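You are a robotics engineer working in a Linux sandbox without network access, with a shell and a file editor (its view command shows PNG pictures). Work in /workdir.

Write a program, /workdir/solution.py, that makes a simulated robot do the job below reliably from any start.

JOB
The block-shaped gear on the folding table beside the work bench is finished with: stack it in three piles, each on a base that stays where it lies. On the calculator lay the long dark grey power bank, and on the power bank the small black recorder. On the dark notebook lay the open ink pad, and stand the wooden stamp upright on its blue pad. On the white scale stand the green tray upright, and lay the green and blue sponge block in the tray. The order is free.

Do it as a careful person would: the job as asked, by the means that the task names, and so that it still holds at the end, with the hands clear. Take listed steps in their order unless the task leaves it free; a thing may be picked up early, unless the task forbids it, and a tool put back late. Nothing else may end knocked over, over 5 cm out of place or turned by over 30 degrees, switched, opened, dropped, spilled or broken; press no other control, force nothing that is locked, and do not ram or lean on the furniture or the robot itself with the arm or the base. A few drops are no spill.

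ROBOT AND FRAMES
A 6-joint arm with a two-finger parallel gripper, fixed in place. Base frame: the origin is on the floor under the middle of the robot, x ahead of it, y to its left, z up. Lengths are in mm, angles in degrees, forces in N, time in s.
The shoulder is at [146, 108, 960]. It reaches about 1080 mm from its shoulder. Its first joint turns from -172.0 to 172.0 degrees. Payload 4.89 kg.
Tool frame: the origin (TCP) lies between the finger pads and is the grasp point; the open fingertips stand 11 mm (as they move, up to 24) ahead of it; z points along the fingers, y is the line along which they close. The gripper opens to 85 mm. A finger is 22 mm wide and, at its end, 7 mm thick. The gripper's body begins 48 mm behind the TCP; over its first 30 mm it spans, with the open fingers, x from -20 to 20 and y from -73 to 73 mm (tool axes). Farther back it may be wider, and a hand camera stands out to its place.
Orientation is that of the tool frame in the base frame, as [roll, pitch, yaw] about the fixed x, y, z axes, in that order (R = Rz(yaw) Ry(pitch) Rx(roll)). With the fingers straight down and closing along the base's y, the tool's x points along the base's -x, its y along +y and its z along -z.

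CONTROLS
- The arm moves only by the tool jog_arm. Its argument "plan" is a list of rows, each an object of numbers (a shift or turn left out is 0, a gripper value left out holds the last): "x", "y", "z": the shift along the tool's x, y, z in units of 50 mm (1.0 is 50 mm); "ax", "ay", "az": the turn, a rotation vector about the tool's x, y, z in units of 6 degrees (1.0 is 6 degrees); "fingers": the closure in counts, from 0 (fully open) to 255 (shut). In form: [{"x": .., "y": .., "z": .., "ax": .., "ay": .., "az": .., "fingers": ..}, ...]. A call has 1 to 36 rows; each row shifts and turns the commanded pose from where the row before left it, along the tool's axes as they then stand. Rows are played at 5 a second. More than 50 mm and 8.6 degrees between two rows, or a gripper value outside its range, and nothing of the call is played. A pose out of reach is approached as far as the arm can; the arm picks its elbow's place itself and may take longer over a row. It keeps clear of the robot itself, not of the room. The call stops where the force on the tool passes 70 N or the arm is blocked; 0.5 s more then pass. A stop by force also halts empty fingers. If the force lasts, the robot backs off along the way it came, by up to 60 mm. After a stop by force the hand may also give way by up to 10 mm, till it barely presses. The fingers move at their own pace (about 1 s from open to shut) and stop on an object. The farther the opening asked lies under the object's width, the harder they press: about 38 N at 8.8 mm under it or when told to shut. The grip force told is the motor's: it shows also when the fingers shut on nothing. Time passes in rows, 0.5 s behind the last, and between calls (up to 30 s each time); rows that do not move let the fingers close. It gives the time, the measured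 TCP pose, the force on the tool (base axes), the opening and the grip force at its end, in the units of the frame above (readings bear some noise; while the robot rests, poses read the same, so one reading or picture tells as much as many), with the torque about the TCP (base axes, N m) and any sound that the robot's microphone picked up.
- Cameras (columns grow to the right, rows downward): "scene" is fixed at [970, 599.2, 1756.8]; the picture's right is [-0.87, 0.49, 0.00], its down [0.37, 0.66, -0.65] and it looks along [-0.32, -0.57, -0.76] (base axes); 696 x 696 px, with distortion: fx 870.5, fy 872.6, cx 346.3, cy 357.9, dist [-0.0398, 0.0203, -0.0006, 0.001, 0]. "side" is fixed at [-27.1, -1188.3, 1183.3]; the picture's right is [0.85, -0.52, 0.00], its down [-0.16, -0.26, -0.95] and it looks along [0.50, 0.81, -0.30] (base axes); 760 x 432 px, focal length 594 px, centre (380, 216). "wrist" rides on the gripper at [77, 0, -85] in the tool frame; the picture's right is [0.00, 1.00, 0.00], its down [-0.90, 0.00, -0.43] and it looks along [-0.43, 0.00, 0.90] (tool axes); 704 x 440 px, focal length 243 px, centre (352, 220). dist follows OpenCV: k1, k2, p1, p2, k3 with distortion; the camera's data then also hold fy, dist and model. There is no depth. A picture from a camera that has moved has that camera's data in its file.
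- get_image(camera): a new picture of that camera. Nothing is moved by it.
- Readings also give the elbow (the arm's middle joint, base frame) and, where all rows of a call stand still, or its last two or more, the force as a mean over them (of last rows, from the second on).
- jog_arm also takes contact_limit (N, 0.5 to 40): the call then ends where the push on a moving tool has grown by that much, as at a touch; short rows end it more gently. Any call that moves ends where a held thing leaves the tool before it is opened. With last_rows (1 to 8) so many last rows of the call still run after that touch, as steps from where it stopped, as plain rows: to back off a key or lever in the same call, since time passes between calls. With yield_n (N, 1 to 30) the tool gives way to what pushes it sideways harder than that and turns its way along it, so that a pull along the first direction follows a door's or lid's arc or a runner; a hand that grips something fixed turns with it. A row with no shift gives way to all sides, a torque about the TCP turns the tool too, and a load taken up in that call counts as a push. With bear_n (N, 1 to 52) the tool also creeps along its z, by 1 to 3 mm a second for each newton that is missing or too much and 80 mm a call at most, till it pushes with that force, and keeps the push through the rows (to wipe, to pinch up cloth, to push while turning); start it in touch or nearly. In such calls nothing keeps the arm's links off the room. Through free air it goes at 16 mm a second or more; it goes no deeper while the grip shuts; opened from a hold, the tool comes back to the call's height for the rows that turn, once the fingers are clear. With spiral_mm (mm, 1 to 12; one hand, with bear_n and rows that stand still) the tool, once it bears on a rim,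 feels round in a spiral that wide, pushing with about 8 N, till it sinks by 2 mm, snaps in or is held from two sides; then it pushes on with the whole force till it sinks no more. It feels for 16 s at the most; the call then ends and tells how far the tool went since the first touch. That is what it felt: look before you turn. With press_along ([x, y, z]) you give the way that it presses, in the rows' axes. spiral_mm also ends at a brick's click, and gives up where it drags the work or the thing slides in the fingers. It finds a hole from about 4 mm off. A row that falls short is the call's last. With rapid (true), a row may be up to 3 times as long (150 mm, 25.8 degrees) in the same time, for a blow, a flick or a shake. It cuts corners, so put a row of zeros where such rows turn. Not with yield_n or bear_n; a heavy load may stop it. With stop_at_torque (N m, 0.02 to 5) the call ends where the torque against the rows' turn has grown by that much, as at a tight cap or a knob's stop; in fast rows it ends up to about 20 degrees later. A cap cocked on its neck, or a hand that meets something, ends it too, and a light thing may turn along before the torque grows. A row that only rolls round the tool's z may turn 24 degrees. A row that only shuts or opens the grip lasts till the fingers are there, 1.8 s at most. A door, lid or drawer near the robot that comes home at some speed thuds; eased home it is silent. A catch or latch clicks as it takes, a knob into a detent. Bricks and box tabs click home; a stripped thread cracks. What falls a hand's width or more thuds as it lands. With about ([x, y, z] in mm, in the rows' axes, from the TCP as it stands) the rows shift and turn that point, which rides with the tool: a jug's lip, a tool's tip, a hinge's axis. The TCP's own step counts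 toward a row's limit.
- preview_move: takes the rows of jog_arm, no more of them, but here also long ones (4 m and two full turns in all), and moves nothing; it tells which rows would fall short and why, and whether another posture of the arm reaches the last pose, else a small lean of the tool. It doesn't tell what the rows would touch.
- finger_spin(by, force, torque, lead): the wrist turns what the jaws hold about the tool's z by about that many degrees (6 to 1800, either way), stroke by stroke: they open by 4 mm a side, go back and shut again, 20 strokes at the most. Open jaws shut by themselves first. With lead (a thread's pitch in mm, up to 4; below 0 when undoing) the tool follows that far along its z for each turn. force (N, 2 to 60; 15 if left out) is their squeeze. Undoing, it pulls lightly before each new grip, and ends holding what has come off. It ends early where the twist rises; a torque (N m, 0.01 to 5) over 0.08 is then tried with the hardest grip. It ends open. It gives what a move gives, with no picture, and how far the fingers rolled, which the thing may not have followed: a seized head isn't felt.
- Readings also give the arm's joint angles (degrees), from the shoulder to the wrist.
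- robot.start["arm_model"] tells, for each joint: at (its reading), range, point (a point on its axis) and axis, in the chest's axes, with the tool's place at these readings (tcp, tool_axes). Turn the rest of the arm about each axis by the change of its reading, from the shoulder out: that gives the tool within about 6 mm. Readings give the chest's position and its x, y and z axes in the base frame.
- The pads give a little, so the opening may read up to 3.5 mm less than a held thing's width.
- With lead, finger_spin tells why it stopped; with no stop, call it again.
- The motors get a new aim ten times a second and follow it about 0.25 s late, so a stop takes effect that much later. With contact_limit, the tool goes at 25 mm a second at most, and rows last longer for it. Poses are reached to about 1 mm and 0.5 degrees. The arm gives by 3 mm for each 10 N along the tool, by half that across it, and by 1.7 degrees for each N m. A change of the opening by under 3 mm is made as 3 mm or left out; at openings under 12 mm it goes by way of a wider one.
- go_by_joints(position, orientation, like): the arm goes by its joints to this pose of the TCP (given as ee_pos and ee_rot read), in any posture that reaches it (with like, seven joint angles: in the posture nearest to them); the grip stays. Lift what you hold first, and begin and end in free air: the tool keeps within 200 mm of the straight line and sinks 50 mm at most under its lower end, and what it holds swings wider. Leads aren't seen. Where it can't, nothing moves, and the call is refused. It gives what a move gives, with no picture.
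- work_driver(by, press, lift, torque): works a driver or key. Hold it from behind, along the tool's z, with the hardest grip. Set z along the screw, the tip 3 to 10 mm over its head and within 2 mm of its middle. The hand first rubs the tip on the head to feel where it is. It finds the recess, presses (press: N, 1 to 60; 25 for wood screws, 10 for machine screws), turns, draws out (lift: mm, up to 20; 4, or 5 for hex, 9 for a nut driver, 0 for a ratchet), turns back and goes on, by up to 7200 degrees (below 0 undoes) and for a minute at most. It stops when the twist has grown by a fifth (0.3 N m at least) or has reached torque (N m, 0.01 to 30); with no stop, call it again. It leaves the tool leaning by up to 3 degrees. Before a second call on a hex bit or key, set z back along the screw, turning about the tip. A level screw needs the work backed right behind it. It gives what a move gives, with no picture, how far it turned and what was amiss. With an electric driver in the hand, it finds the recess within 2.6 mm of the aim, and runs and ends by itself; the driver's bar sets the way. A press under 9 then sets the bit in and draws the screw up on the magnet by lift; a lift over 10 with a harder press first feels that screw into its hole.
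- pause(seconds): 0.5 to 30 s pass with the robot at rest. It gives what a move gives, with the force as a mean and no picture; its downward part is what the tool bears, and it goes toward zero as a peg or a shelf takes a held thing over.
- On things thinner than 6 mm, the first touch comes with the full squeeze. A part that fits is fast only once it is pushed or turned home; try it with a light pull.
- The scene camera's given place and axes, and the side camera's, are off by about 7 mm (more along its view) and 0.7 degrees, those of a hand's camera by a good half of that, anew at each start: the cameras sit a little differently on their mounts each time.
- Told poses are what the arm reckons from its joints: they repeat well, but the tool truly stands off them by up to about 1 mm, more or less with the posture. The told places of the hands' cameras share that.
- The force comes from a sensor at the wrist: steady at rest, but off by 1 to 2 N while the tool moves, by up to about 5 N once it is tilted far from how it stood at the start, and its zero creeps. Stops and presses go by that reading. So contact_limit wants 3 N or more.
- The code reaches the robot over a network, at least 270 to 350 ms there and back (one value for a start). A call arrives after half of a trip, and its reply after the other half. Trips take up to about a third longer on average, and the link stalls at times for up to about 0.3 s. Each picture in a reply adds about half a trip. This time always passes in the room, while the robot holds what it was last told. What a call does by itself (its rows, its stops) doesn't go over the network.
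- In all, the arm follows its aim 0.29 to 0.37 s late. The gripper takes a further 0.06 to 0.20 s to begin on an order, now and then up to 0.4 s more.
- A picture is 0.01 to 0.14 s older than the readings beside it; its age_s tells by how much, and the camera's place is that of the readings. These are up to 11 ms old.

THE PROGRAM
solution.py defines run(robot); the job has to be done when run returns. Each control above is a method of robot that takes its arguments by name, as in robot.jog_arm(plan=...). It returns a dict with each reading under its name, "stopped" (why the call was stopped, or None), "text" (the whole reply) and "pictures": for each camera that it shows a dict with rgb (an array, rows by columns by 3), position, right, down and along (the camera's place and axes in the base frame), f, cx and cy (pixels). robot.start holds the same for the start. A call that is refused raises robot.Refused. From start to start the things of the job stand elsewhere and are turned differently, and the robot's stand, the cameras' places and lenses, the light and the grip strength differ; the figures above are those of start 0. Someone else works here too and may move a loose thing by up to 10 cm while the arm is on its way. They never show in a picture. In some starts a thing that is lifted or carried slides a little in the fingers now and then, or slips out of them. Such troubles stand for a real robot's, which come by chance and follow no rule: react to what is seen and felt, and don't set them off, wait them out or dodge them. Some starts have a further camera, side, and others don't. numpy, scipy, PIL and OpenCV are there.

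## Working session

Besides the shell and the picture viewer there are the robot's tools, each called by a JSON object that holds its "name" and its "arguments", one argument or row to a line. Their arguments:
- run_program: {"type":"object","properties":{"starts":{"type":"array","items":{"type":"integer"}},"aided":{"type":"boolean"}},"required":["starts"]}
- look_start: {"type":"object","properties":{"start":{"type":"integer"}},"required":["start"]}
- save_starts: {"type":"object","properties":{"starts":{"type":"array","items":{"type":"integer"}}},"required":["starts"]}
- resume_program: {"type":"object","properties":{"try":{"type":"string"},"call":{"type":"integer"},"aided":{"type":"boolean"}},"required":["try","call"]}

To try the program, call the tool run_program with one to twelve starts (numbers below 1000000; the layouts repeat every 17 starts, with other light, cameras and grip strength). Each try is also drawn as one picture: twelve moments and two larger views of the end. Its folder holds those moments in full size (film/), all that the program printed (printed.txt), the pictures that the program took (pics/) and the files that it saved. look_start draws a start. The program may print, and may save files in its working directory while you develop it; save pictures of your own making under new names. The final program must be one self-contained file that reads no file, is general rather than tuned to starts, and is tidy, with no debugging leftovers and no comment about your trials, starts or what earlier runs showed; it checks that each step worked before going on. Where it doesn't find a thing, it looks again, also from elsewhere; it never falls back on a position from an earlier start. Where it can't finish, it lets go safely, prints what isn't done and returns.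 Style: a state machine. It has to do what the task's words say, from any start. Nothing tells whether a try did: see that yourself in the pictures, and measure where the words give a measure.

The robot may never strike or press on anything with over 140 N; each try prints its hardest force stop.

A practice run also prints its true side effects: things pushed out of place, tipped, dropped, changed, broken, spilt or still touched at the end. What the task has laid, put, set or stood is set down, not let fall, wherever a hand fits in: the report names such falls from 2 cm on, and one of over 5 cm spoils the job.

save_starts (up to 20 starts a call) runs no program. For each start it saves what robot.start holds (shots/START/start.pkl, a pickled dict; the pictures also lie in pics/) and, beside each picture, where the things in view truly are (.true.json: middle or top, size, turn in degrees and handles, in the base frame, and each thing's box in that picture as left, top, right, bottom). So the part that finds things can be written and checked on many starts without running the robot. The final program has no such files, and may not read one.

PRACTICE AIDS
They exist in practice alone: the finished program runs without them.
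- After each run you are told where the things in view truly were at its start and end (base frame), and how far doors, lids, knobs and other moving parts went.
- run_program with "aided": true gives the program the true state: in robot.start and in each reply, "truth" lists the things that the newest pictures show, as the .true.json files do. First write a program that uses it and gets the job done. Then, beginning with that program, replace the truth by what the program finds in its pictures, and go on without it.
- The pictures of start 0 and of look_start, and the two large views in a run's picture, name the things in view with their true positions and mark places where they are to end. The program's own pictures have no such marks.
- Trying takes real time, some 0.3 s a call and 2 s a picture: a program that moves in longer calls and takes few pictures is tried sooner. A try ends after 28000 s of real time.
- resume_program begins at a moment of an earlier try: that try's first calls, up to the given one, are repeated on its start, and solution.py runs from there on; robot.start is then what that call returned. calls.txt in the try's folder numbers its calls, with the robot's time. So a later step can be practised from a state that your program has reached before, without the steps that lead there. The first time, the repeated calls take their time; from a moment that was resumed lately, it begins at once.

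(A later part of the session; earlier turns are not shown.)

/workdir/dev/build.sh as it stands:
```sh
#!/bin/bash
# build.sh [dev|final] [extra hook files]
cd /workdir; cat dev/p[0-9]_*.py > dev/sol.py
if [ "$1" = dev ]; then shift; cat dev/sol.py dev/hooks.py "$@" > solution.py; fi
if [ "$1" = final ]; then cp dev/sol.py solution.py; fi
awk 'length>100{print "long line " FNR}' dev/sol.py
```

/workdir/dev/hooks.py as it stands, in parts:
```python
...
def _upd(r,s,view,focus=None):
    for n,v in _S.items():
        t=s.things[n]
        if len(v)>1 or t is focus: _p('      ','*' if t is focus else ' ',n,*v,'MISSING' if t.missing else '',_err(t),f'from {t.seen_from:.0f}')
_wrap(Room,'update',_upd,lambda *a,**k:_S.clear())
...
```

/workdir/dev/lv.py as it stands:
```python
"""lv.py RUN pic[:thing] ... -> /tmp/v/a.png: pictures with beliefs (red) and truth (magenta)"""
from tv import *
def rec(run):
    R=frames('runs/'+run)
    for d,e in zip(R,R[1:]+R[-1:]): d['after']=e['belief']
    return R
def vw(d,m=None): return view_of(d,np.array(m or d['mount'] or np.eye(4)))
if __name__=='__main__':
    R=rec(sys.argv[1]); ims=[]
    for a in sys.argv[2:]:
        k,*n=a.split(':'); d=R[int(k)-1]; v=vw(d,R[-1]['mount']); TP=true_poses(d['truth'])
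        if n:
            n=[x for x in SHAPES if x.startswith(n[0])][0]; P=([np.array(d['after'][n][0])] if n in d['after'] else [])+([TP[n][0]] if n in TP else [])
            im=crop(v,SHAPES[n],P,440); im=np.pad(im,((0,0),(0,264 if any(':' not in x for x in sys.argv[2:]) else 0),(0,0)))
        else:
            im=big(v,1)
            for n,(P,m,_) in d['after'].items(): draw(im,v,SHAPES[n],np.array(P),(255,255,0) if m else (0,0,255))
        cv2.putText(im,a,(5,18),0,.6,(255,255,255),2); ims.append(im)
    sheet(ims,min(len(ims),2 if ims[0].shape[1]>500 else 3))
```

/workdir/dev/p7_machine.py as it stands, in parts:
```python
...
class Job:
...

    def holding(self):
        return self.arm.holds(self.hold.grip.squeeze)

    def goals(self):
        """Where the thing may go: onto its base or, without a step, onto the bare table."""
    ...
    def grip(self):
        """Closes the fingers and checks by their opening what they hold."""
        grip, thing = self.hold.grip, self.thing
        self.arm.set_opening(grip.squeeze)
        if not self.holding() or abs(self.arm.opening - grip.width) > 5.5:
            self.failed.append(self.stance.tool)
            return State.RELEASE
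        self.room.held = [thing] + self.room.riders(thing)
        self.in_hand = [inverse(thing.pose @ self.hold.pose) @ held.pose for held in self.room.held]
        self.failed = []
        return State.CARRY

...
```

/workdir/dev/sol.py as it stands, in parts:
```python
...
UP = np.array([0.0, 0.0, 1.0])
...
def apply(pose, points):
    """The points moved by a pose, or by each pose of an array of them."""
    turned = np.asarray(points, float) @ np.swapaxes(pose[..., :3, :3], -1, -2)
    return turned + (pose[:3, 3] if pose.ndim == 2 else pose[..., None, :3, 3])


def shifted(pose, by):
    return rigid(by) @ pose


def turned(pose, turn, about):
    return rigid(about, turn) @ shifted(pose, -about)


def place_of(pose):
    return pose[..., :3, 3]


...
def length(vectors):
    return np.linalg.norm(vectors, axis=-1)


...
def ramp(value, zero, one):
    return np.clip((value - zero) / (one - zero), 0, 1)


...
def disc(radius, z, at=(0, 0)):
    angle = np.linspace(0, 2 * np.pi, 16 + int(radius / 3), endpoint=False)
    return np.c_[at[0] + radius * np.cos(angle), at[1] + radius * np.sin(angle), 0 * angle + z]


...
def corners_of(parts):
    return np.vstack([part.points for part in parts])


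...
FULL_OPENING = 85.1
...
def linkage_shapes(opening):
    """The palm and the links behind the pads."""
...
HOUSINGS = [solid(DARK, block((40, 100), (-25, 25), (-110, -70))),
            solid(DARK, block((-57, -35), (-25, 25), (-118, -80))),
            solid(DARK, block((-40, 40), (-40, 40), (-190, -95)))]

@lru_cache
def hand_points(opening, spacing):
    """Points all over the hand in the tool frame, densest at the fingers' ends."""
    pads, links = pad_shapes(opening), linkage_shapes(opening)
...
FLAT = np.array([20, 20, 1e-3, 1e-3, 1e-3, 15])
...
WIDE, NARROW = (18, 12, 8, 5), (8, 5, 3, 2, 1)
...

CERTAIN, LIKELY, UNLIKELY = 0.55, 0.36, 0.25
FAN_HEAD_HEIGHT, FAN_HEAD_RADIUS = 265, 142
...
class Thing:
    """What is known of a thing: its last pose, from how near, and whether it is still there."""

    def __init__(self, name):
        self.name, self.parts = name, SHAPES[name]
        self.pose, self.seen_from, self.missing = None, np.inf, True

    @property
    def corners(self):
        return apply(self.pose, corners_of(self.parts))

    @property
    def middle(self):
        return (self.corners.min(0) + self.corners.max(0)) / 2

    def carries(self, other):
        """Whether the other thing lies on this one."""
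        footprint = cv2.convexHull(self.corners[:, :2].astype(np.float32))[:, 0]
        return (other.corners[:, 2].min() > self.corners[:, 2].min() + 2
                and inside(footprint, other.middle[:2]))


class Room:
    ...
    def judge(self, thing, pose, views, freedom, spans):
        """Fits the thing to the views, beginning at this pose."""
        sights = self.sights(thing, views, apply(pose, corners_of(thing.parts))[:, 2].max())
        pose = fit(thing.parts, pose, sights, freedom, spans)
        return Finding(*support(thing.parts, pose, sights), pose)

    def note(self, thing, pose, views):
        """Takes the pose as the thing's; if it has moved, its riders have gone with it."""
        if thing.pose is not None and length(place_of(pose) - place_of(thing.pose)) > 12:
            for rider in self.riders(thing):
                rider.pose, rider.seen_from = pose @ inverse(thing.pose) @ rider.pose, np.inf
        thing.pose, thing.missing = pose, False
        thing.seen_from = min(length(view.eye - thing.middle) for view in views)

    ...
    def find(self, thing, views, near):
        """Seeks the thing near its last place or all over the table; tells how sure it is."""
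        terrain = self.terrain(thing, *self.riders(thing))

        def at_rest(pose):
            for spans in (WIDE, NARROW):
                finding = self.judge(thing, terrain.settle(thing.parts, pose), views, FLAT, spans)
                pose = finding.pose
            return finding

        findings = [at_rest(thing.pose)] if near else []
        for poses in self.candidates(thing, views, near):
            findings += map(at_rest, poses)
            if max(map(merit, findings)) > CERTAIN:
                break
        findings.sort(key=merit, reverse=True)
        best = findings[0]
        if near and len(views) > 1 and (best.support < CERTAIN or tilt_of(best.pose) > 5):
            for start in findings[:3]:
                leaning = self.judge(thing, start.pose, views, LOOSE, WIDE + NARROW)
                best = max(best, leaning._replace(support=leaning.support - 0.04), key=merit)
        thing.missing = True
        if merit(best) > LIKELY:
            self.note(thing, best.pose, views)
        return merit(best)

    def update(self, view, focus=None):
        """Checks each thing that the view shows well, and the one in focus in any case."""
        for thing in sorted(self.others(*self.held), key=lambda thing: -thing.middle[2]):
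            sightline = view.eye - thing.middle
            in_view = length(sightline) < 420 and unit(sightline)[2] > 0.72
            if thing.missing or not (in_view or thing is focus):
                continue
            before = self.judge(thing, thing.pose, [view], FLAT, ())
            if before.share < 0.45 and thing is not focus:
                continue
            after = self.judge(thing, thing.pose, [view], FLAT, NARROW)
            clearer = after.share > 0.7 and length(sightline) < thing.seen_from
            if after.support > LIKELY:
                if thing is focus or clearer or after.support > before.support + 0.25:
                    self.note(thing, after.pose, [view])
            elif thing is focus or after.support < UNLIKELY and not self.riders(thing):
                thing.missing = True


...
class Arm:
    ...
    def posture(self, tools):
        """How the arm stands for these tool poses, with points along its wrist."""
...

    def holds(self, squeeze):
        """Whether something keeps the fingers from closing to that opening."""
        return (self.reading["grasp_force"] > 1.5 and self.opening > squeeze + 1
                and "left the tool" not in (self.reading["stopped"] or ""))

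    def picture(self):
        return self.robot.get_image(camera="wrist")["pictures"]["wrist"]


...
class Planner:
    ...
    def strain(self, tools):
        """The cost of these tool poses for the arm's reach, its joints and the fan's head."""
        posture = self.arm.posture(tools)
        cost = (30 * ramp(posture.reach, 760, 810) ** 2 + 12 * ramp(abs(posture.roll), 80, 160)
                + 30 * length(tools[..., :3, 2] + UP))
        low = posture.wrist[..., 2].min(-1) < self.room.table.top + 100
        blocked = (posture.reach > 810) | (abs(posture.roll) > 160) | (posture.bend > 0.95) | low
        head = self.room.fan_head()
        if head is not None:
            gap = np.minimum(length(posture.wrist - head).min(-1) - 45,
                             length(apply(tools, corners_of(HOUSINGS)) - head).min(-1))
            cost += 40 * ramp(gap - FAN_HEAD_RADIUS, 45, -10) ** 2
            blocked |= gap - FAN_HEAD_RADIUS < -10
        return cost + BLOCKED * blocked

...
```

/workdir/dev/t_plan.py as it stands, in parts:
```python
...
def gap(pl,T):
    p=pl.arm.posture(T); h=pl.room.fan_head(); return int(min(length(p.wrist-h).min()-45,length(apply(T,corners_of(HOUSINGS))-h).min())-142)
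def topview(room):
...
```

View /tmp/v/a.png

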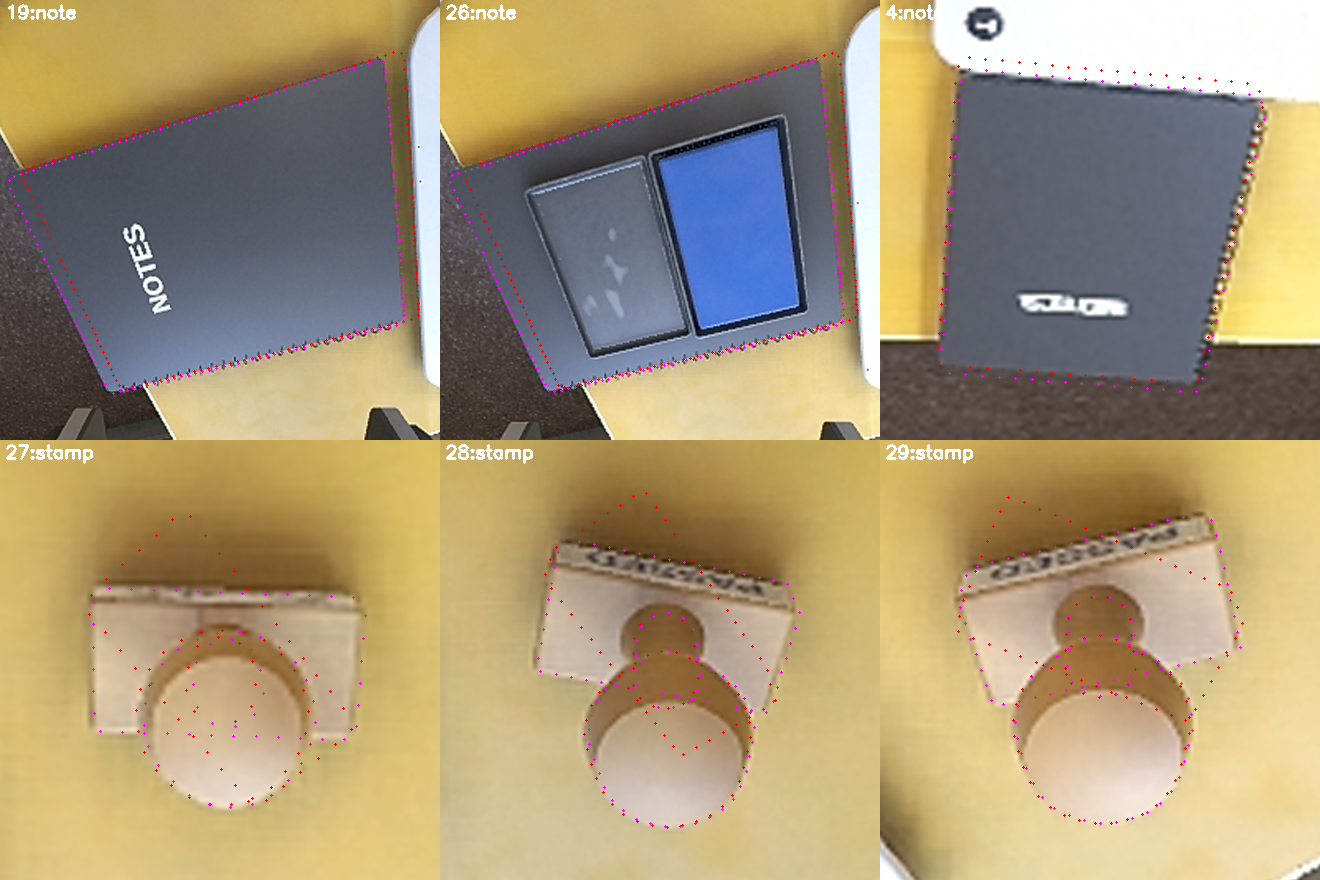

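```bash
cd /workdir && cat > dev/ed.py <<'E'
def sub(p,a,b):
    import glob
    p=glob.glob(f'/workdir/dev/{p}*.py')[0]; s=open(p).read(); assert s.count(a)==1,(p,a,s.count(a)); open(p,'w').write(s.replace(a,b))
def cut(p,a,b,new):
    import glob
    p=glob.glob(f'/workdir/dev/{p}*.py')[0]; s=open(p).read(); i=s.index(a); j=s.index(b,i) if b else len(s); open(p,'w').write(s[:i]+new+s[j:])
E
cd dev && python - <<'E'
from ed import *
sub('p4','''    def note(self, thing''','''    def polish(self, thing, finding, views):
        """The best of this finding and of fits that begin a little aside from it."""
        if finding.support > CLEAR:
            return finding
        pose, swing = finding.pose, np.degrees(22 / length(corners_of(thing.parts)[:, :2]).max())
        starts = [shifted(pose, by) for by in disc(9, 0)[::3]]
        starts += [turned(pose, share * swing * UP, place_of(pose)) for share in (-1, 1, 2)]
        return max([finding] + [self.judge(thing, start, views, FLAT, NARROW) for start in starts],
                   key=merit)

    def note(self, thing''')
sub('p4',"CERTAIN, LIKELY, UNLIKELY = 0.55, 0.36, 0.25","CLEAR, CERTAIN, LIKELY, UNLIKELY = 0.7, 0.55, 0.36, 0.25")
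sub('p4',"        best = findings[0]\n","        best = self.polish(thing, findings[0], views)\n")
sub('p4',"""FLAT, NARROW)
            clearer""","""FLAT, NARROW)
            if thing is focus:
                after = self.polish(thing, after, [view])
            clearer""")
sub('p6','''            gap = np.minimum(length(posture.wrist - head).min(-1) - 45,
                             length(apply(tools, corners_of(HOUSINGS)) - head).min(-1))
            cost += 40 * ramp(gap - FAN_HEAD_RADIUS, 45, -10) ** 2
            blocked |= gap - FAN_HEAD_RADIUS < -10
''','''            gap = np.minimum(length(posture.wrist - head).min(-1) - 45,
                             length(apply(tools, HAND_HULL) - head).min(-1)) - FAN_HEAD_RADIUS
            cost += 40 * ramp(gap, 50, 0) ** 2
            blocked |= gap < 0
''')
sub('p2','''

@lru_cache''','''
HAND_HULL = corners_of(HOUSINGS + linkage_shapes(FULL_OPENING))


@lru_cache''')
cut('p5','    def holds','    def picture','''    @property
    def holding(self):
        """Whether the fingers press on something that is between them."""
        return (self.reading["grasp_force"] > 1.5 and self.opening > 1.2
                and "left the tool" not in (self.reading["stopped"] or ""))

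''')
sub('p7','''    def holding(self):
        return self.arm.holds(self.hold.grip.squeeze)

''','')
s=open('p7_machine.py').read().replace('self.holding()','self.arm.holding'); open('p7_machine.py','w').write(s)
s=open('t_plan.py').read().replace('corners_of(HOUSINGS)','HAND_HULL'); open('t_plan.py','w').write(s)
E
cd .. && bash dev/build.sh dev && python dev/t_plan.py 0 2 4 5 10 16 1 3 6 7 8 9 11 12 13 14 15
```

```text
0 power c0/0 t0 r526 g39/35 z47 | recor c0/0 t0 r531 g29/29 z57 | spong c0/12 t0 r598 g21/17 z48 | ink p c0/0 t0 r740 g29/31 z58 | stamp c0/0 t0 r743 g38/44 z44 | tray c4/0 t18 r513 g54/43 z57 2.8
2 power c0/0 t0 r577 g39/35 z48 | recor c0/0 t0 r581 g29/29 z56 | spong c0/12 t0 r644 g21/17 z48 | ink p c0/0 t0 r737 g41/44 z61 | stamp c0/0 t0 r740 g51/56 z44 | tray c4/0 t18 r560 g54/43 z57 2.3
4 power c0/0 t0 r492 g68/69 z47 | recor c0/0 t0 r495 g71/66 z58 | spong c0/12 t0 r598 g21/17 z48 | ink p c0/0 t0 r704 g20/22 z51 | stamp c0/0 t0 r707 g30/36 z44 | tray c4/0 t18 r513 g54/43 z54 2.2
5 power c0/0 t0 r526 g39/35 z48 | recor c0/0 t0 r527 g39/39 z58 | spong c0/12 t0 r598 g21/17 z48 | ink p c0/0 t0 r718 g31/33 z38 | stamp c0/0 t0 r721 g41/47 z44 | tray c4/0 t18 r513 g54/43 z57 2.3
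10 power c0/0 t0 r496 g65/62 z47 | recor c0/0 t0 r500 g60/56 z59 | spong c0/4 t0 r604 g24/21 z48 | ink p c0/0 t0 r757 g42/44 z55 | stamp c0/0 t0 r760 g51/56 z44 | tray c37/0 t10 r529 g96/72 z91 2.3
16 power c0/0 t0 r577 g39/35 z47 | recor c0/0 t0 r577 g39/39 z58 | spong c0/12 t0 r644 g21/17 z48 | ink p c0/0 t0 r737 g41/44 z61 | stamp c0/0 t0 r740 g51/56 z44 | tray c4/0 t18 r560 g54/43 z57 2.4
1 power c0/0 t0 r570 g39/35 z48 | recor c0/0 t0 r574 g29/29 z56 | spong c0/12 t0 r630 g25/21 z48 | ink p c0/0 t0 r763 g28/31 z61 | stamp c0/0 t0 r766 g38/44 z44 | tray c4/0 t18 r580 g54/43 z57 2.5
3 power c0/0 t0 r537 g39/35 z47 | recor c0/0 t0 r543 g29/29 z56 | spong c0/12 t0 r628 g25/21 z48 | ink p c0/0 t0 r733 g38/40 z79 | stamp c0/0 t0 r737 g48/53 z44 | tray c4/0 t18 r495 g54/43 z57 2.5
6 power c0/0 t0 r577 g39/35 z47 | recor c0/0 t0 r581 g29/29 z57 | spong c0/12 t0 r644 g21/17 z48 | ink p c0/0 t0 r736 g34/36 z48 | stamp c0/0 t0 r738 g43/49 z44 | tray c4/0 t18 r560 g54/43 z57 2.4
7 power c0/0 t0 r577 g39/35 z47 | recor c0/0 t0 r581 g29/29 z56 | spong c0/4 t0 r649 g24/21 z48 | ink p c0/0 t0 r746 g40/42 z57 | stamp c0/0 t0 r749 g49/55 z44 | tray c4/0 t18 r560 g54/43 z57 2.3
8 power c0/0 t0 r587 g39/35 z47 | recor c0/0 t0 r593 g29/29 z56 | spong c0/12 t0 r667 g21/17 z48 | ink p c0/0 t0 r778 g85/86 z38 | stamp c0/0 t0 r781 g93/98 z44 | tray c4/0 t18 r544 g54/43 z57 2.5
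9 power c0/0 t0 r538 g39/35 z47 | recor c0/0 t0 r544 g29/29 z56 | spong c0/12 t0 r628 g25/21 z48 | ink p c0/0 t0 r734 g38/40 z61 | stamp c0/0 t0 r737 g48/53 z44 | tray c4/0 t18 r495 g54/43 z57 2.4
11 power c0/0 t0 r621 g39/35 z47 | recor c0/0 t0 r624 g29/29 z56 | spong c0/12 t0 r677 g25/21 z48 | ink p c0/0 t0 r779 g33/35 z58 | stamp c0/0 t0 r781 g42/48 z44 | tray c4/0 t18 r626 g54/43 z57 2.5
12 power c0/0 t0 r577 g39/35 z47 | recor c0/0 t0 r581 g29/29 z57 | spong c0/12 t0 r644 g21/17 z48 | ink p c0/0 t0 r737 g41/44 z61 | stamp c0/0 t0 r740 g51/56 z44 | tray c4/0 t18 r560 g54/43 z57 2.4
13 power c0/0 t0 r621 g39/35 z48 | recor c0/0 t0 r622 g39/39 z58 | spong c0/12 t0 r673 g21/17 z48 | ink p c0/0 t0 r779 g33/35 z59 | stamp c0/0 t0 r781 g42/48 z44 | tray c4/0 t18 r627 g54/43 z57 2.4
14 power c0/0 t0 r587 g39/35 z47 | recor c0/0 t0 r593 g29/29 z56 | spong c0/12 t0 r672 g25/21 z48 | ink p c0/0 t0 r746 g35/37 z55 | stamp c0/0 t0 r748 g45/50 z44 | tray c4/0 t18 r544 g54/43 z57 2.4
15 power c0/0 t0 r570 g39/35 z47 | recor c0/0 t0 r574 g29/29 z56 | spong c12/12 t0 r625 g21/17 z48 | ink p c0/0 t0 r770 g24/26 z61 | stamp c0/0 t0 r773 g34/40 z44 | tray c4/0 t18 r580 g54/43 z57 2.5
```

{"name": "run_program", "arguments": {
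  "starts": [2,3,10,15],
  "aided": true
}}

```text
start 2: the program ran to its end; ended at 440 s after 225 calls; force stops 0; side effects: none; picture: runs/007_start2/film.png
truly, at the start (base frame, mm): power bank middle [576.0, -43.0, 714.0], turned 150.0 degrees; calculator middle [740.0, -100.0, 710.0], turned 0.0 degrees; small recorder middle [620.0, -219.0, 715.0], turned 180.0 degrees; ink pad middle [643.0, -524.0, 708.0], turned 77.0 degrees; notebook middle [950.0, 100.0, 706.0], turned -90.0 degrees; rubber stamp middle [584.0, 125.0, 734.0], turned -97.0 degrees; ink pad top [678.0, -532.0, 714.0], turned 77.0 degrees; green parts tray middle [750.0, -300.0, 717.0], turned -90.0 degrees; kitchen scale pan top [750.0, 138.0, 718.0], turned 0.0 degrees; sponge middle [628.0, -383.0, 716.0]; pass tray top [750.0, -300.0, 704.0], turned -90.0 degrees; power bank key middle [525.0, -81.0, 728.0], slid to -0.0 (shut 0.0, open 2.0); kitchen scale middle [750.0, 120.0, 709.0], turned 0.0 degrees; kitchen scale tare button middle [805.0, 34.0, 719.0], slid to -0.0 (shut 0.0, open 2.0); desk fan middle [939.0, -215.0, 899.0], turned 10.0 degrees
truly, at the end (base frame, mm): power bank middle [740.0, -101.0, 730.0], turned -180.0 degrees; calculator middle [740.0, -100.0, 710.0], turned 0.0 degrees; small recorder middle [740.0, -91.0, 760.0], turned -179.0 degrees; ink pad middle [928.0, 98.0, 721.0], turned -90.0 degrees; notebook middle [950.0, 100.0, 706.0], turned -90.0 degrees; rubber stamp middle [892.0, 99.0, 761.0], turned -90.0 degrees; ink pad top [892.0, 98.0, 727.0], turned -90.0 degrees; green parts tray middle [748.0, 137.0, 735.0], turned -90.0 degrees; kitchen scale pan top [750.0, 138.0, 718.0], turned 0.0 degrees; sponge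 middle [749.0, 127.0, 738.0]; pass tray top [748.0, 137.0, 722.0], turned -90.0 degrees; power bank key middle [716.0, -160.0, 741.0], slid to -0.0 (shut 0.0, open 2.0); desk fan vanes middle [946.0, -256.0, 965.0], turned to 0.0 degrees (shut 0.0, open 180.0); desk fan middle [939.0, -215.0, 899.0], turned 10.0 degrees; kitchen scale tare button middle [805.0, 34.0, 719.0], slid to -0.0 (shut 0.0, open 2.0); desk fan speed dial middle [951.0, -284.0, 747.0], turned to 0.0 degrees (shut 0.0, open 120.0)
truly, parts that move: power bank key slides from 0 (shut) to 2 (open) mm: -0 at the start, -0 to -0 on the way, -0 at the end; kitchen scale tare button slides from 0 (shut) to 2 (open) mm: -0 at the start, -0 to -0 on the way, -0 at the end; desk fan vanes turns from 0 (shut) to 180 (open) degrees: -0 at the start, -0 to -0 on the way, 0 at the end; desk fan speed dial turns from 0 (shut) to 120 (open) degrees: 0 at the start, 0 to 0 on the way, 0 at the end
All three piles are stacked.
END {'power bank': 2, 'recorder': 2, 'sponge': 3, 'ink pad': 2, 'stamp': 1, 'tray': 2} {} [225, 60]

start 3: the program ran to its end; ended at 339 s after 165 calls; force stops 0; side effects: none; picture: runs/007_start3/film.png
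truly, at the start (base frame, mm): power bank middle [540.0, -60.0, 714.0], turned 0.0 degrees; calculator middle [690.0, -150.0, 710.0], turned 0.0 degrees; small recorder middle [549.0, -246.0, 715.0], turned -124.0 degrees; ink pad middle [568.0, -568.0, 708.0], turned 108.0 degrees; notebook middle [900.0, 50.0, 706.0], turned -90.0 degrees; rubber stamp middle [538.0, 84.0, 734.0], turned -156.0 degrees; ink pad top [603.0, -557.0, 714.0], turned 108.0 degrees; green parts tray middle [700.0, -350.0, 717.0], turned -90.0 degrees; kitchen scale pan top [700.0, 88.0, 718.0], turned 0.0 degrees; sponge middle [542.0, -415.0, 716.0]; pass tray top [700.0, -350.0, 704.0], turned -90.0 degrees; power bank key middle [565.0, -1.0, 728.0], slid to -0.0 (shut 0.0, open 2.0); kitchen scale middle [700.0, 70.0, 709.0], turned 0.0 degrees; kitchen scale tare button middle [755.0, -16.0, 719.0], slid to -0.0 (shut 0.0, open 2.0)
truly, at the end (base frame, mm): power bank middle [691.0, -151.0, 730.0], turned 0.0 degrees; calculator middle [690.0, -150.0, 710.0], turned 0.0 degrees; small recorder middle [691.0, -165.0, 758.0], turned -180.0 degrees; ink pad middle [902.0, 47.0, 721.0], turned -180.0 degrees; notebook middle [900.0, 50.0, 706.0], turned -90.0 degrees; rubber stamp middle [902.0, 83.0, 761.0], turned -180.0 degrees; ink pad top [902.0, 83.0, 727.0], turned -180.0 degrees; green parts tray middle [697.0, 86.0, 735.0], turned -90.0 degrees; kitchen scale pan top [700.0, 88.0, 718.0], turned 0.0 degrees; sponge middle [697.0, 78.0, 738.0]; pass tray top [697.0, 86.0, 722.0], turned -90.0 degrees; power bank key middle [716.0, -93.0, 748.0], slid to -0.0 (shut 0.0, open 2.0); desk fan vanes middle [896.0, -306.0, 965.0], turned to -0.0 degrees (shut 0.0, open 180.0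); desk fan middle [889.0, -265.0, 899.0], turned 10.0 degrees; kitchen scale tare button middle [755.0, -16.0, 719.0], slid to -0.0 (shut 0.0, open 2.0); desk fan speed dial middle [901.0, -334.0, 747.0], turned to 0.0 degrees (shut 0.0, open 120.0)
truly, parts that move: power bank key slides from 0 (shut) to 2 (open) mm: -0 at the start, -0 to -0 on the way, -0 at the end; kitchen scale tare button slides from 0 (shut) to 2 (open) mm: -0 at the start, -0 to -0 on the way, -0 at the end; desk fan vanes turns from 0 (shut) to 180 (open) degrees: -0 at the start, -0 to -0 on the way, -0 at the end; desk fan speed dial turns from 0 (shut) to 120 (open) degrees: 0 at the start, 0 to 0 on the way, 0 at the end
All three piles are stacked.
END {'power bank': 3, 'recorder': 1, 'sponge': 1, 'ink pad': 1, 'stamp': 1, 'tray': 1} {} [165, 49]

start 10: the program ran to its end; ended at 585 s after 330 calls; force stops 0; side effects: none; picture: runs/007_start10/film.png
truly, at the start (base frame, mm): power bank middle [540.0, -10.0, 714.0], turned 0.0 degrees; calculator middle [657.0, -138.0, 710.0], turned 176.0 degrees; small recorder middle [537.0, -202.0, 715.0], turned 154.0 degrees; ink pad middle [626.0, -593.0, 708.0], turned -92.0 degrees; notebook middle [910.0, 179.0, 706.0], turned 0.0 degrees; rubber stamp middle [483.0, 220.0, 734.0], turned 85.0 degrees; ink pad top [590.0, -592.0, 714.0], turned -92.0 degrees; green parts tray middle [700.0, -300.0, 717.0], turned -90.0 degrees; kitchen scale pan top [700.0, 138.0, 718.0], turned 0.0 degrees; sponge middle [585.0, -326.0, 716.0]; pass tray top [700.0, -300.0, 704.0], turned -90.0 degrees; power bank key middle [565.0, 49.0, 728.0], slid to -0.0 (shut 0.0, open 2.0); kitchen scale middle [700.0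, 120.0, 709.0], turned 0.0 degrees; kitchen scale tare button middle [755.0, 34.0, 719.0], slid to -0.0 (shut 0.0, open 2.0)
truly, at the end (base frame, mm): power bank middle [658.0, -138.0, 730.0], turned -4.0 degrees; calculator middle [657.0, -138.0, 710.0], turned 176.0 degrees; small recorder middle [658.0, -150.0, 760.0], turned 176.0 degrees; ink pad middle [916.0, 193.0, 721.0], turned 0.0 degrees; notebook middle [910.0, 179.0, 706.0], turned 0.0 degrees; rubber stamp middle [912.0, 162.0, 761.0], turned 178.0 degrees; ink pad top [916.0, 157.0, 727.0], turned 0.0 degrees; green parts tray middle [701.0, 140.0, 735.0], turned 0.0 degrees; kitchen scale pan top [700.0, 138.0, 718.0], turned 0.0 degrees; sponge middle [709.0, 143.0, 738.0]; pass tray top [701.0, 140.0, 722.0], turned 0.0 degrees; power bank key middle [687.0, -80.0, 741.0], slid to -0.0 (shut 0.0, open 2.0); desk fan vanes middle [896.0, -256.0, 965.0], turned to 0.0 degrees (shut 0.0, open 180.0); desk fan middle [889.0, -215.0, 899.0], turned 10.0 degrees; kitchen scale tare button middle [755.0, 34.0, 719.0], slid to -0.0 (shut 0.0, open 2.0); kitchen scale middle [700.0, 120.0, 709.0], turned 0.0 degrees
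truly, parts that move: power bank key slides from 0 (shut) to 2 (open) mm: -0 at the start, -0 to -0 on the way, -0 at the end; kitchen scale tare button slides from 0 (shut) to 2 (open) mm: -0 at the start, -0 to -0 on the way, -0 at the end; desk fan vanes turns from 0 (shut) to 180 (open) degrees: -0 at the start, -0 to -0 on the way, 0 at the end; desk fan speed dial turns from 0 (shut) to 120 (open) degrees: 0 at the start, 0 to 0 on the way, 0 at the end
All three piles are stacked.
END {'power bank': 2, 'recorder': 1, 'sponge': 10, 'ink pad': 2, 'stamp': 1, 'tray': 1} {} [330, 84]

start 15: the program ran to its end; ended at 538 s after 305 calls; force stops 0; side effects: none; picture: runs/007_start15/film.png
truly, at the start (base frame, mm): power bank middle [590.0, 40.0, 714.0], turned 0.0 degrees; calculator middle [740.0, -50.0, 710.0], turned 0.0 degrees; small recorder middle [623.0, -128.0, 715.0], turned -2.0 degrees; ink pad middle [696.0, -473.0, 708.0], turned 178.0 degrees; notebook middle [959.0, 116.0, 706.0], turned -162.0 degrees; rubber stamp middle [510.0, 255.0, 734.0], turned -159.0 degrees; ink pad top [697.0, -437.0, 714.0], turned 178.0 degrees; green parts tray middle [750.0, -250.0, 717.0], turned -90.0 degrees; kitchen scale pan top [750.0, 188.0, 718.0], turned 0.0 degrees; sponge middle [642.0, -260.0, 716.0]; pass tray top [750.0, -250.0, 704.0], turned -90.0 degrees; sticky notes middle [660.0, -670.0, 705.0], turned -90.0 degrees
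truly, at the end (base frame, mm): power bank middle [740.0, -51.0, 730.0], turned -1.0 degrees; calculator middle [740.0, -50.0, 710.0], turned 0.0 degrees; small recorder middle [739.0, -64.0, 758.0], turned 0.0 degrees; ink pad middle [935.0, 135.0, 721.0], turned -162.0 degrees; notebook middle [959.0, 116.0, 706.0], turned -162.0 degrees; rubber stamp middle [923.0, 169.0, 761.0], turned -162.0 degrees; ink pad top [924.0, 169.0, 727.0], turned -162.0 degrees; green parts tray middle [749.0, 186.0, 735.0], turned -90.0 degrees; kitchen scale pan top [750.0, 188.0, 718.0], turned 0.0 degrees; sponge middle [752.0, 176.0, 738.0]; pass tray top [749.0, 186.0, 722.0], turned -90.0 degrees; power bank key middle [765.0, 7.0, 748.0], slid to -0.0 (shut 0.0, open 2.0); desk fan vanes middle [946.0, -206.0, 965.0], turned to 0.0 degrees (shut 0.0, open 180.0); desk fan middle [939.0, -165.0, 899.0], turned 10.0 degrees; kitchen scale tare button middle [805.0, 84.0, 719.0], slid to -0.0 (shut 0.0, open 2.0); desk fan speed dial middle [951.0, -234.0, 747.0], turned to 0.0 degrees (shut 0.0, open 120.0)
truly, parts that move: desk fan vanes turns from 0 (shut) to 180 (open) degrees: -0 at the start, -0 to -0 on the way, 0 at the end; desk fan speed dial turns from 0 (shut) to 120 (open) degrees: 0 at the start, 0 to 0 on the way, 0 at the end; power bank key slides from 0 (shut) to 2 (open) mm: -0 at the start, -0 to -0 on the way, -0 at the end; kitchen scale tare button slides from 0 (shut) to 2 (open) mm: -0 at the start, -0 to -0 on the way, -0 at the end
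Not done: the sponge is not in its place on the tray.
END {'power bank': 1, 'recorder': 1, 'sponge': 10, 'ink pad': 1, 'stamp': 1, 'tray': 1} {} [305, 78]
```

```bash
cd /workdir && cat > dev/lg.sh <<'E'
#!/bin/bash
# brief log: states, focus looks, finds, stops, changes
grep -E "^[A-Z]|\* |find |CHANGE|MISSING|stopped|picture|jog 1  [0-9]" /workdir/runs/$1/out.txt | sed -e 's/ cpu .*//; s/the force on the tool changed by as much as was asked.*/TOUCH/; s/truetilt/tt/; s/  */ /g; s/{.contact_limit.: \([0-9]\)}/c\1/; s/\.0\([],]\)/\1/g' | awk '/picture/{p=$NF;next}{if($1=="*")printf "p%s",p; print}' | cut -c1-${2:-170}
E
chmod +x dev/lg.sh; dev/lg.sh 007_start15 | awk '/APPROACH sponge/{n++} n>=1&&n<3' | head -60; dev/lg.sh 007_start10 | awk '/APPROACH sponge/{n++} n>=1&&n<3' | head -50
```

```text
APPROACH sponge tray
p17 * sponge 0.77/1.00 0.77/1.00 at [642, -261, 700] tilt 0 err [-0.1, -0.9, -0.5] yaw nan tt None from 163
 #54 jog 1 24 [640.1, -249.9, 759.9] [179.9, 0.1, 100.7] F [0.1, 0.3, 0.2] w 77.2 0.1 t 105.3 
REACH sponge tray
p18 * sponge 0.76/1.00 0.76/1.00 at [642, -261, 700] tilt 0 err [-0.2, -0.7, -0.5] yaw nan tt None from 146
GRIP sponge tray
 #58 jog 1 117 [639.5, -249.4, 738.9] [-179.7, 0, 100.7] F [-0.1, 0.4, 3.3] w 48.0 4.9 t 110.8 
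CARRY sponge tray
SET_DOWN sponge tray
 #64 jog 30 c4 [749.2, -273.2, 744.5] [-179.8, 0.1, -90.2] F [0.1, 0.1, 2.6] w 48.0 4.6 t 126.4 stopped in row 26: TOUCH
RELEASE sponge tray
 #65 jog 1 48 [749, -273.1, 743.4] [-179.8, 0.1, -90.2] F [0.1, 0, 0.1] w 68.8 0.0 t 127.9 
LOCATE sponge tray
 #69 jog 1 0 [749.7, -328.6, 856.2] [180, -15.2, 90.1] F [0, 1.2, -0.3] w 84.8 0.0 t 138.4 
 CHANGE sponge [749, -262, 757] -> [749, -262, 720] None
p21 * sponge 0.34/1.00 0.42/1.00 0.35/1.00 0.35/1.00 0.35/1.00 0.34/1.00 0.47/1.00 0.53/1.00 0.35/1.00 0.34/1.00 0.31/1.00 0.30/1.00 at [748, -271, 704] tilt 0 err [-1.1,
APPROACH sponge tray
p22 * sponge 0.43/1.00 0.45/1.00 0.30/1.00 0.52/1.00 0.52/1.00 0.34/1.00 0.45/1.00 0.36/1.00 0.30/1.00 0.27/1.00 0.32/1.00 0.24/1.00 at [749, -263, 704] tilt 0 err [-0.4,
 #74 jog 1 24 [747.4, -283.5, 763.7] [-179.9, 0.1, 90.1] F [-0.3, 0.2, -0.4] w 76.8 0.1 t 145.6 
REACH sponge tray
p23 * sponge 0.55/1.00 0.55/1.00 0.33/0.90 0.55/1.00 0.55/1.00 0.34/0.90 0.46/1.00 0.46/1.00 0.31/0.89 0.24/0.83 0.25/0.85 0.26/0.88 at [749, -262, 704] tilt 0 err [-0.3,
GRIP sponge tray
 #78 jog 1 117 [748.8, -275.4, 743.2] [179.9, -0.3, 91.1] F [-0.7, 0.3, 3.7] w 47.5 4.9 t 151.2 
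CARRY sponge tray
SET_DOWN sponge tray
 #82 jog 29 c4 [750.5, -273, 744.8] [-179.9, 0.1, 89.6] F [-0.4, 0.7, 2.1] w 47.5 4.9 t 160.6 stopped in row 25: TOUCH
RELEASE sponge tray
 #83 jog 1 48 [750.5, -273, 744.1] [-179.9, 0.1, 89.6] F [-0.4, 0.3, 0.1] w 69.5 0.0 t 162.1 
LOCATE sponge tray
 #87 jog 1 0 [732.4, -326.4, 856.9] [179.9, -14.7, 74.9] F [-0.1, 1.2, -0.8] w 85.2 0.1 t 168.2 
 CHANGE sponge [751, -260, 756] -> [751, -260, 720] None
p25 * sponge 0.43/1.00 0.44/1.00 0.28/1.00 0.37/1.00 0.37/1.00 0.31/1.00 0.55/1.00 0.57/1.00 0.36/1.00 0.30/1.00 0.28/1.00 0.33/1.00 at [750, -271, 704] tilt 0 err [-0.5,
APPROACH sponge tray
p19 * sponge 0.62/1.00 0.75/1.00 at [585, -324, 700] tilt 0 err [0.4, 1.6, -0.5] yaw nan tt None from 148
 #65 jog 1 24 [585.9, -325.5, 760.4] [-179.7, -0.1, 96.9] F [-0.3, 0, 0.3] w 77.3 0.1 t 117.3 
REACH sponge tray
p20 * sponge 0.71/1.00 0.74/1.00 at [585, -325, 700] tilt 0 err [0.1, 1.4, -0.5] yaw nan tt None from 123
GRIP sponge tray
 #69 jog 1 117 [587.1, -336.9, 739] [179.8, 0.2, 96.4] F [-0.3, 0.1, 3.4] w 48.3 5.3 t 123.1 
CARRY sponge tray
SET_DOWN sponge tray
 #73 jog 29 c4 [700.8, -320.3, 744.4] [180, -0.1, 90.4] F [-0.2, 0.3, 3] w 47.9 4.7 t 133.5 stopped in row 27: TOUCH
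RELEASE sponge tray
 #74 jog 1 48 [700.9, -320.3, 743.3] [180, -0.1, 90.4] F [0.2, -0.6, 0] w 69.3 0.0 t 135.0 
LOCATE sponge tray
 #78 jog 1 0 [682.4, -374, 856.8] [-179.7, -15, 74.6] F [-0.1, -0.6, 0.2] w 85.0 0.0 t 141.2 
 CHANGE sponge [700, -309, 756] -> [700, -310, 720] None
p22 * sponge 0.38/1.00 0.41/1.00 0.32/1.00 0.36/1.00 0.36/1.00 0.26/1.00 0.46/1.00 0.46/1.00 0.32/1.00 0.26/1.00 0.27/1.00 0.28/1.00 at [701, -319, 704] tilt 0 err [1.5, 
APPROACH sponge tray
p23 * sponge 0.36/1.00 0.42/1.00 0.29/1.00 0.48/1.00 0.48/1.00 0.31/1.00 0.35/1.00 0.35/1.00 0.29/1.00 0.28/1.00 0.29/1.00 0.26/1.00 at [700, -308, 704] tilt 0 err [0.3, 
 #83 jog 1 48 [701.3, -331.5, 763.5] [-180, -0.1, 89.8] F [-0.2, -0.6, 0.7] w 69.3 0.1 t 148.9 
REACH sponge tray
p24 * sponge 0.54/0.84 0.55/0.84 0.33/0.88 0.55/0.84 0.37/0.84 0.34/0.87 0.35/0.85 0.48/0.85 0.35/0.87 0.27/0.76 0.26/0.77 0.24/0.88 at [700, -308, 704] tilt 0 err [0.2, 
GRIP sponge tray
 #87 jog 1 117 [700.3, -320.1, 741.9] [-179.9, 0.4, 90.7] F [-0.2, -0.2, 4.2] w 48.3 5.6 t 154.8 
CARRY sponge tray
SET_DOWN sponge tray
 #91 jog 23 c4 [700.1, -320.8, 743.4] [-180, -0.2, 90.3] F [-0.1, 0.1, 2.3] w 47.9 5.3 t 163.2 stopped in row 20: TOUCH
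RELEASE sponge tray
 #92 jog 1 48 [699.5, -320.6, 742.3] [-180, -0.2, 90.3] F [0.1, -0.4, 0.5] w 69.3 0.2 t 164.8 
LOCATE sponge tray
 #96 jog 1 0 [682.2, -374.3, 857] [179.9, -15.2, 74.7] F [0.4, -1, 0.2] w 85.0 0.1 t 171.0 
 CHANGE sponge [700, -310, 748] -> [699, -310, 720] None
p26 * sponge 0.38/1.00 0.39/1.00 0.32/1.00 0.35/1.00 0.35/1.00 0.30/1.00 0.46/1.00 0.46/1.00 0.32/1.00 0.29/1.00 0.29/1.00 0.27/1.00 at [700, -319, 704] tilt 0 err [0.9, 
```

```bash
cd /workdir && python - <<'E'
p='dev/hooks.py'; s=open(p).read()
s=s.replace("n,*v,'MISSING'","n,v[0],max(v[1:] or ['']),'MISSING'")
open(p,'w').write(s)
E
python dev/lv.py 007_start15 21:spo 22:spo 25:spo 21:tray 20:tray 16:spo
```

```text
(no output)
```

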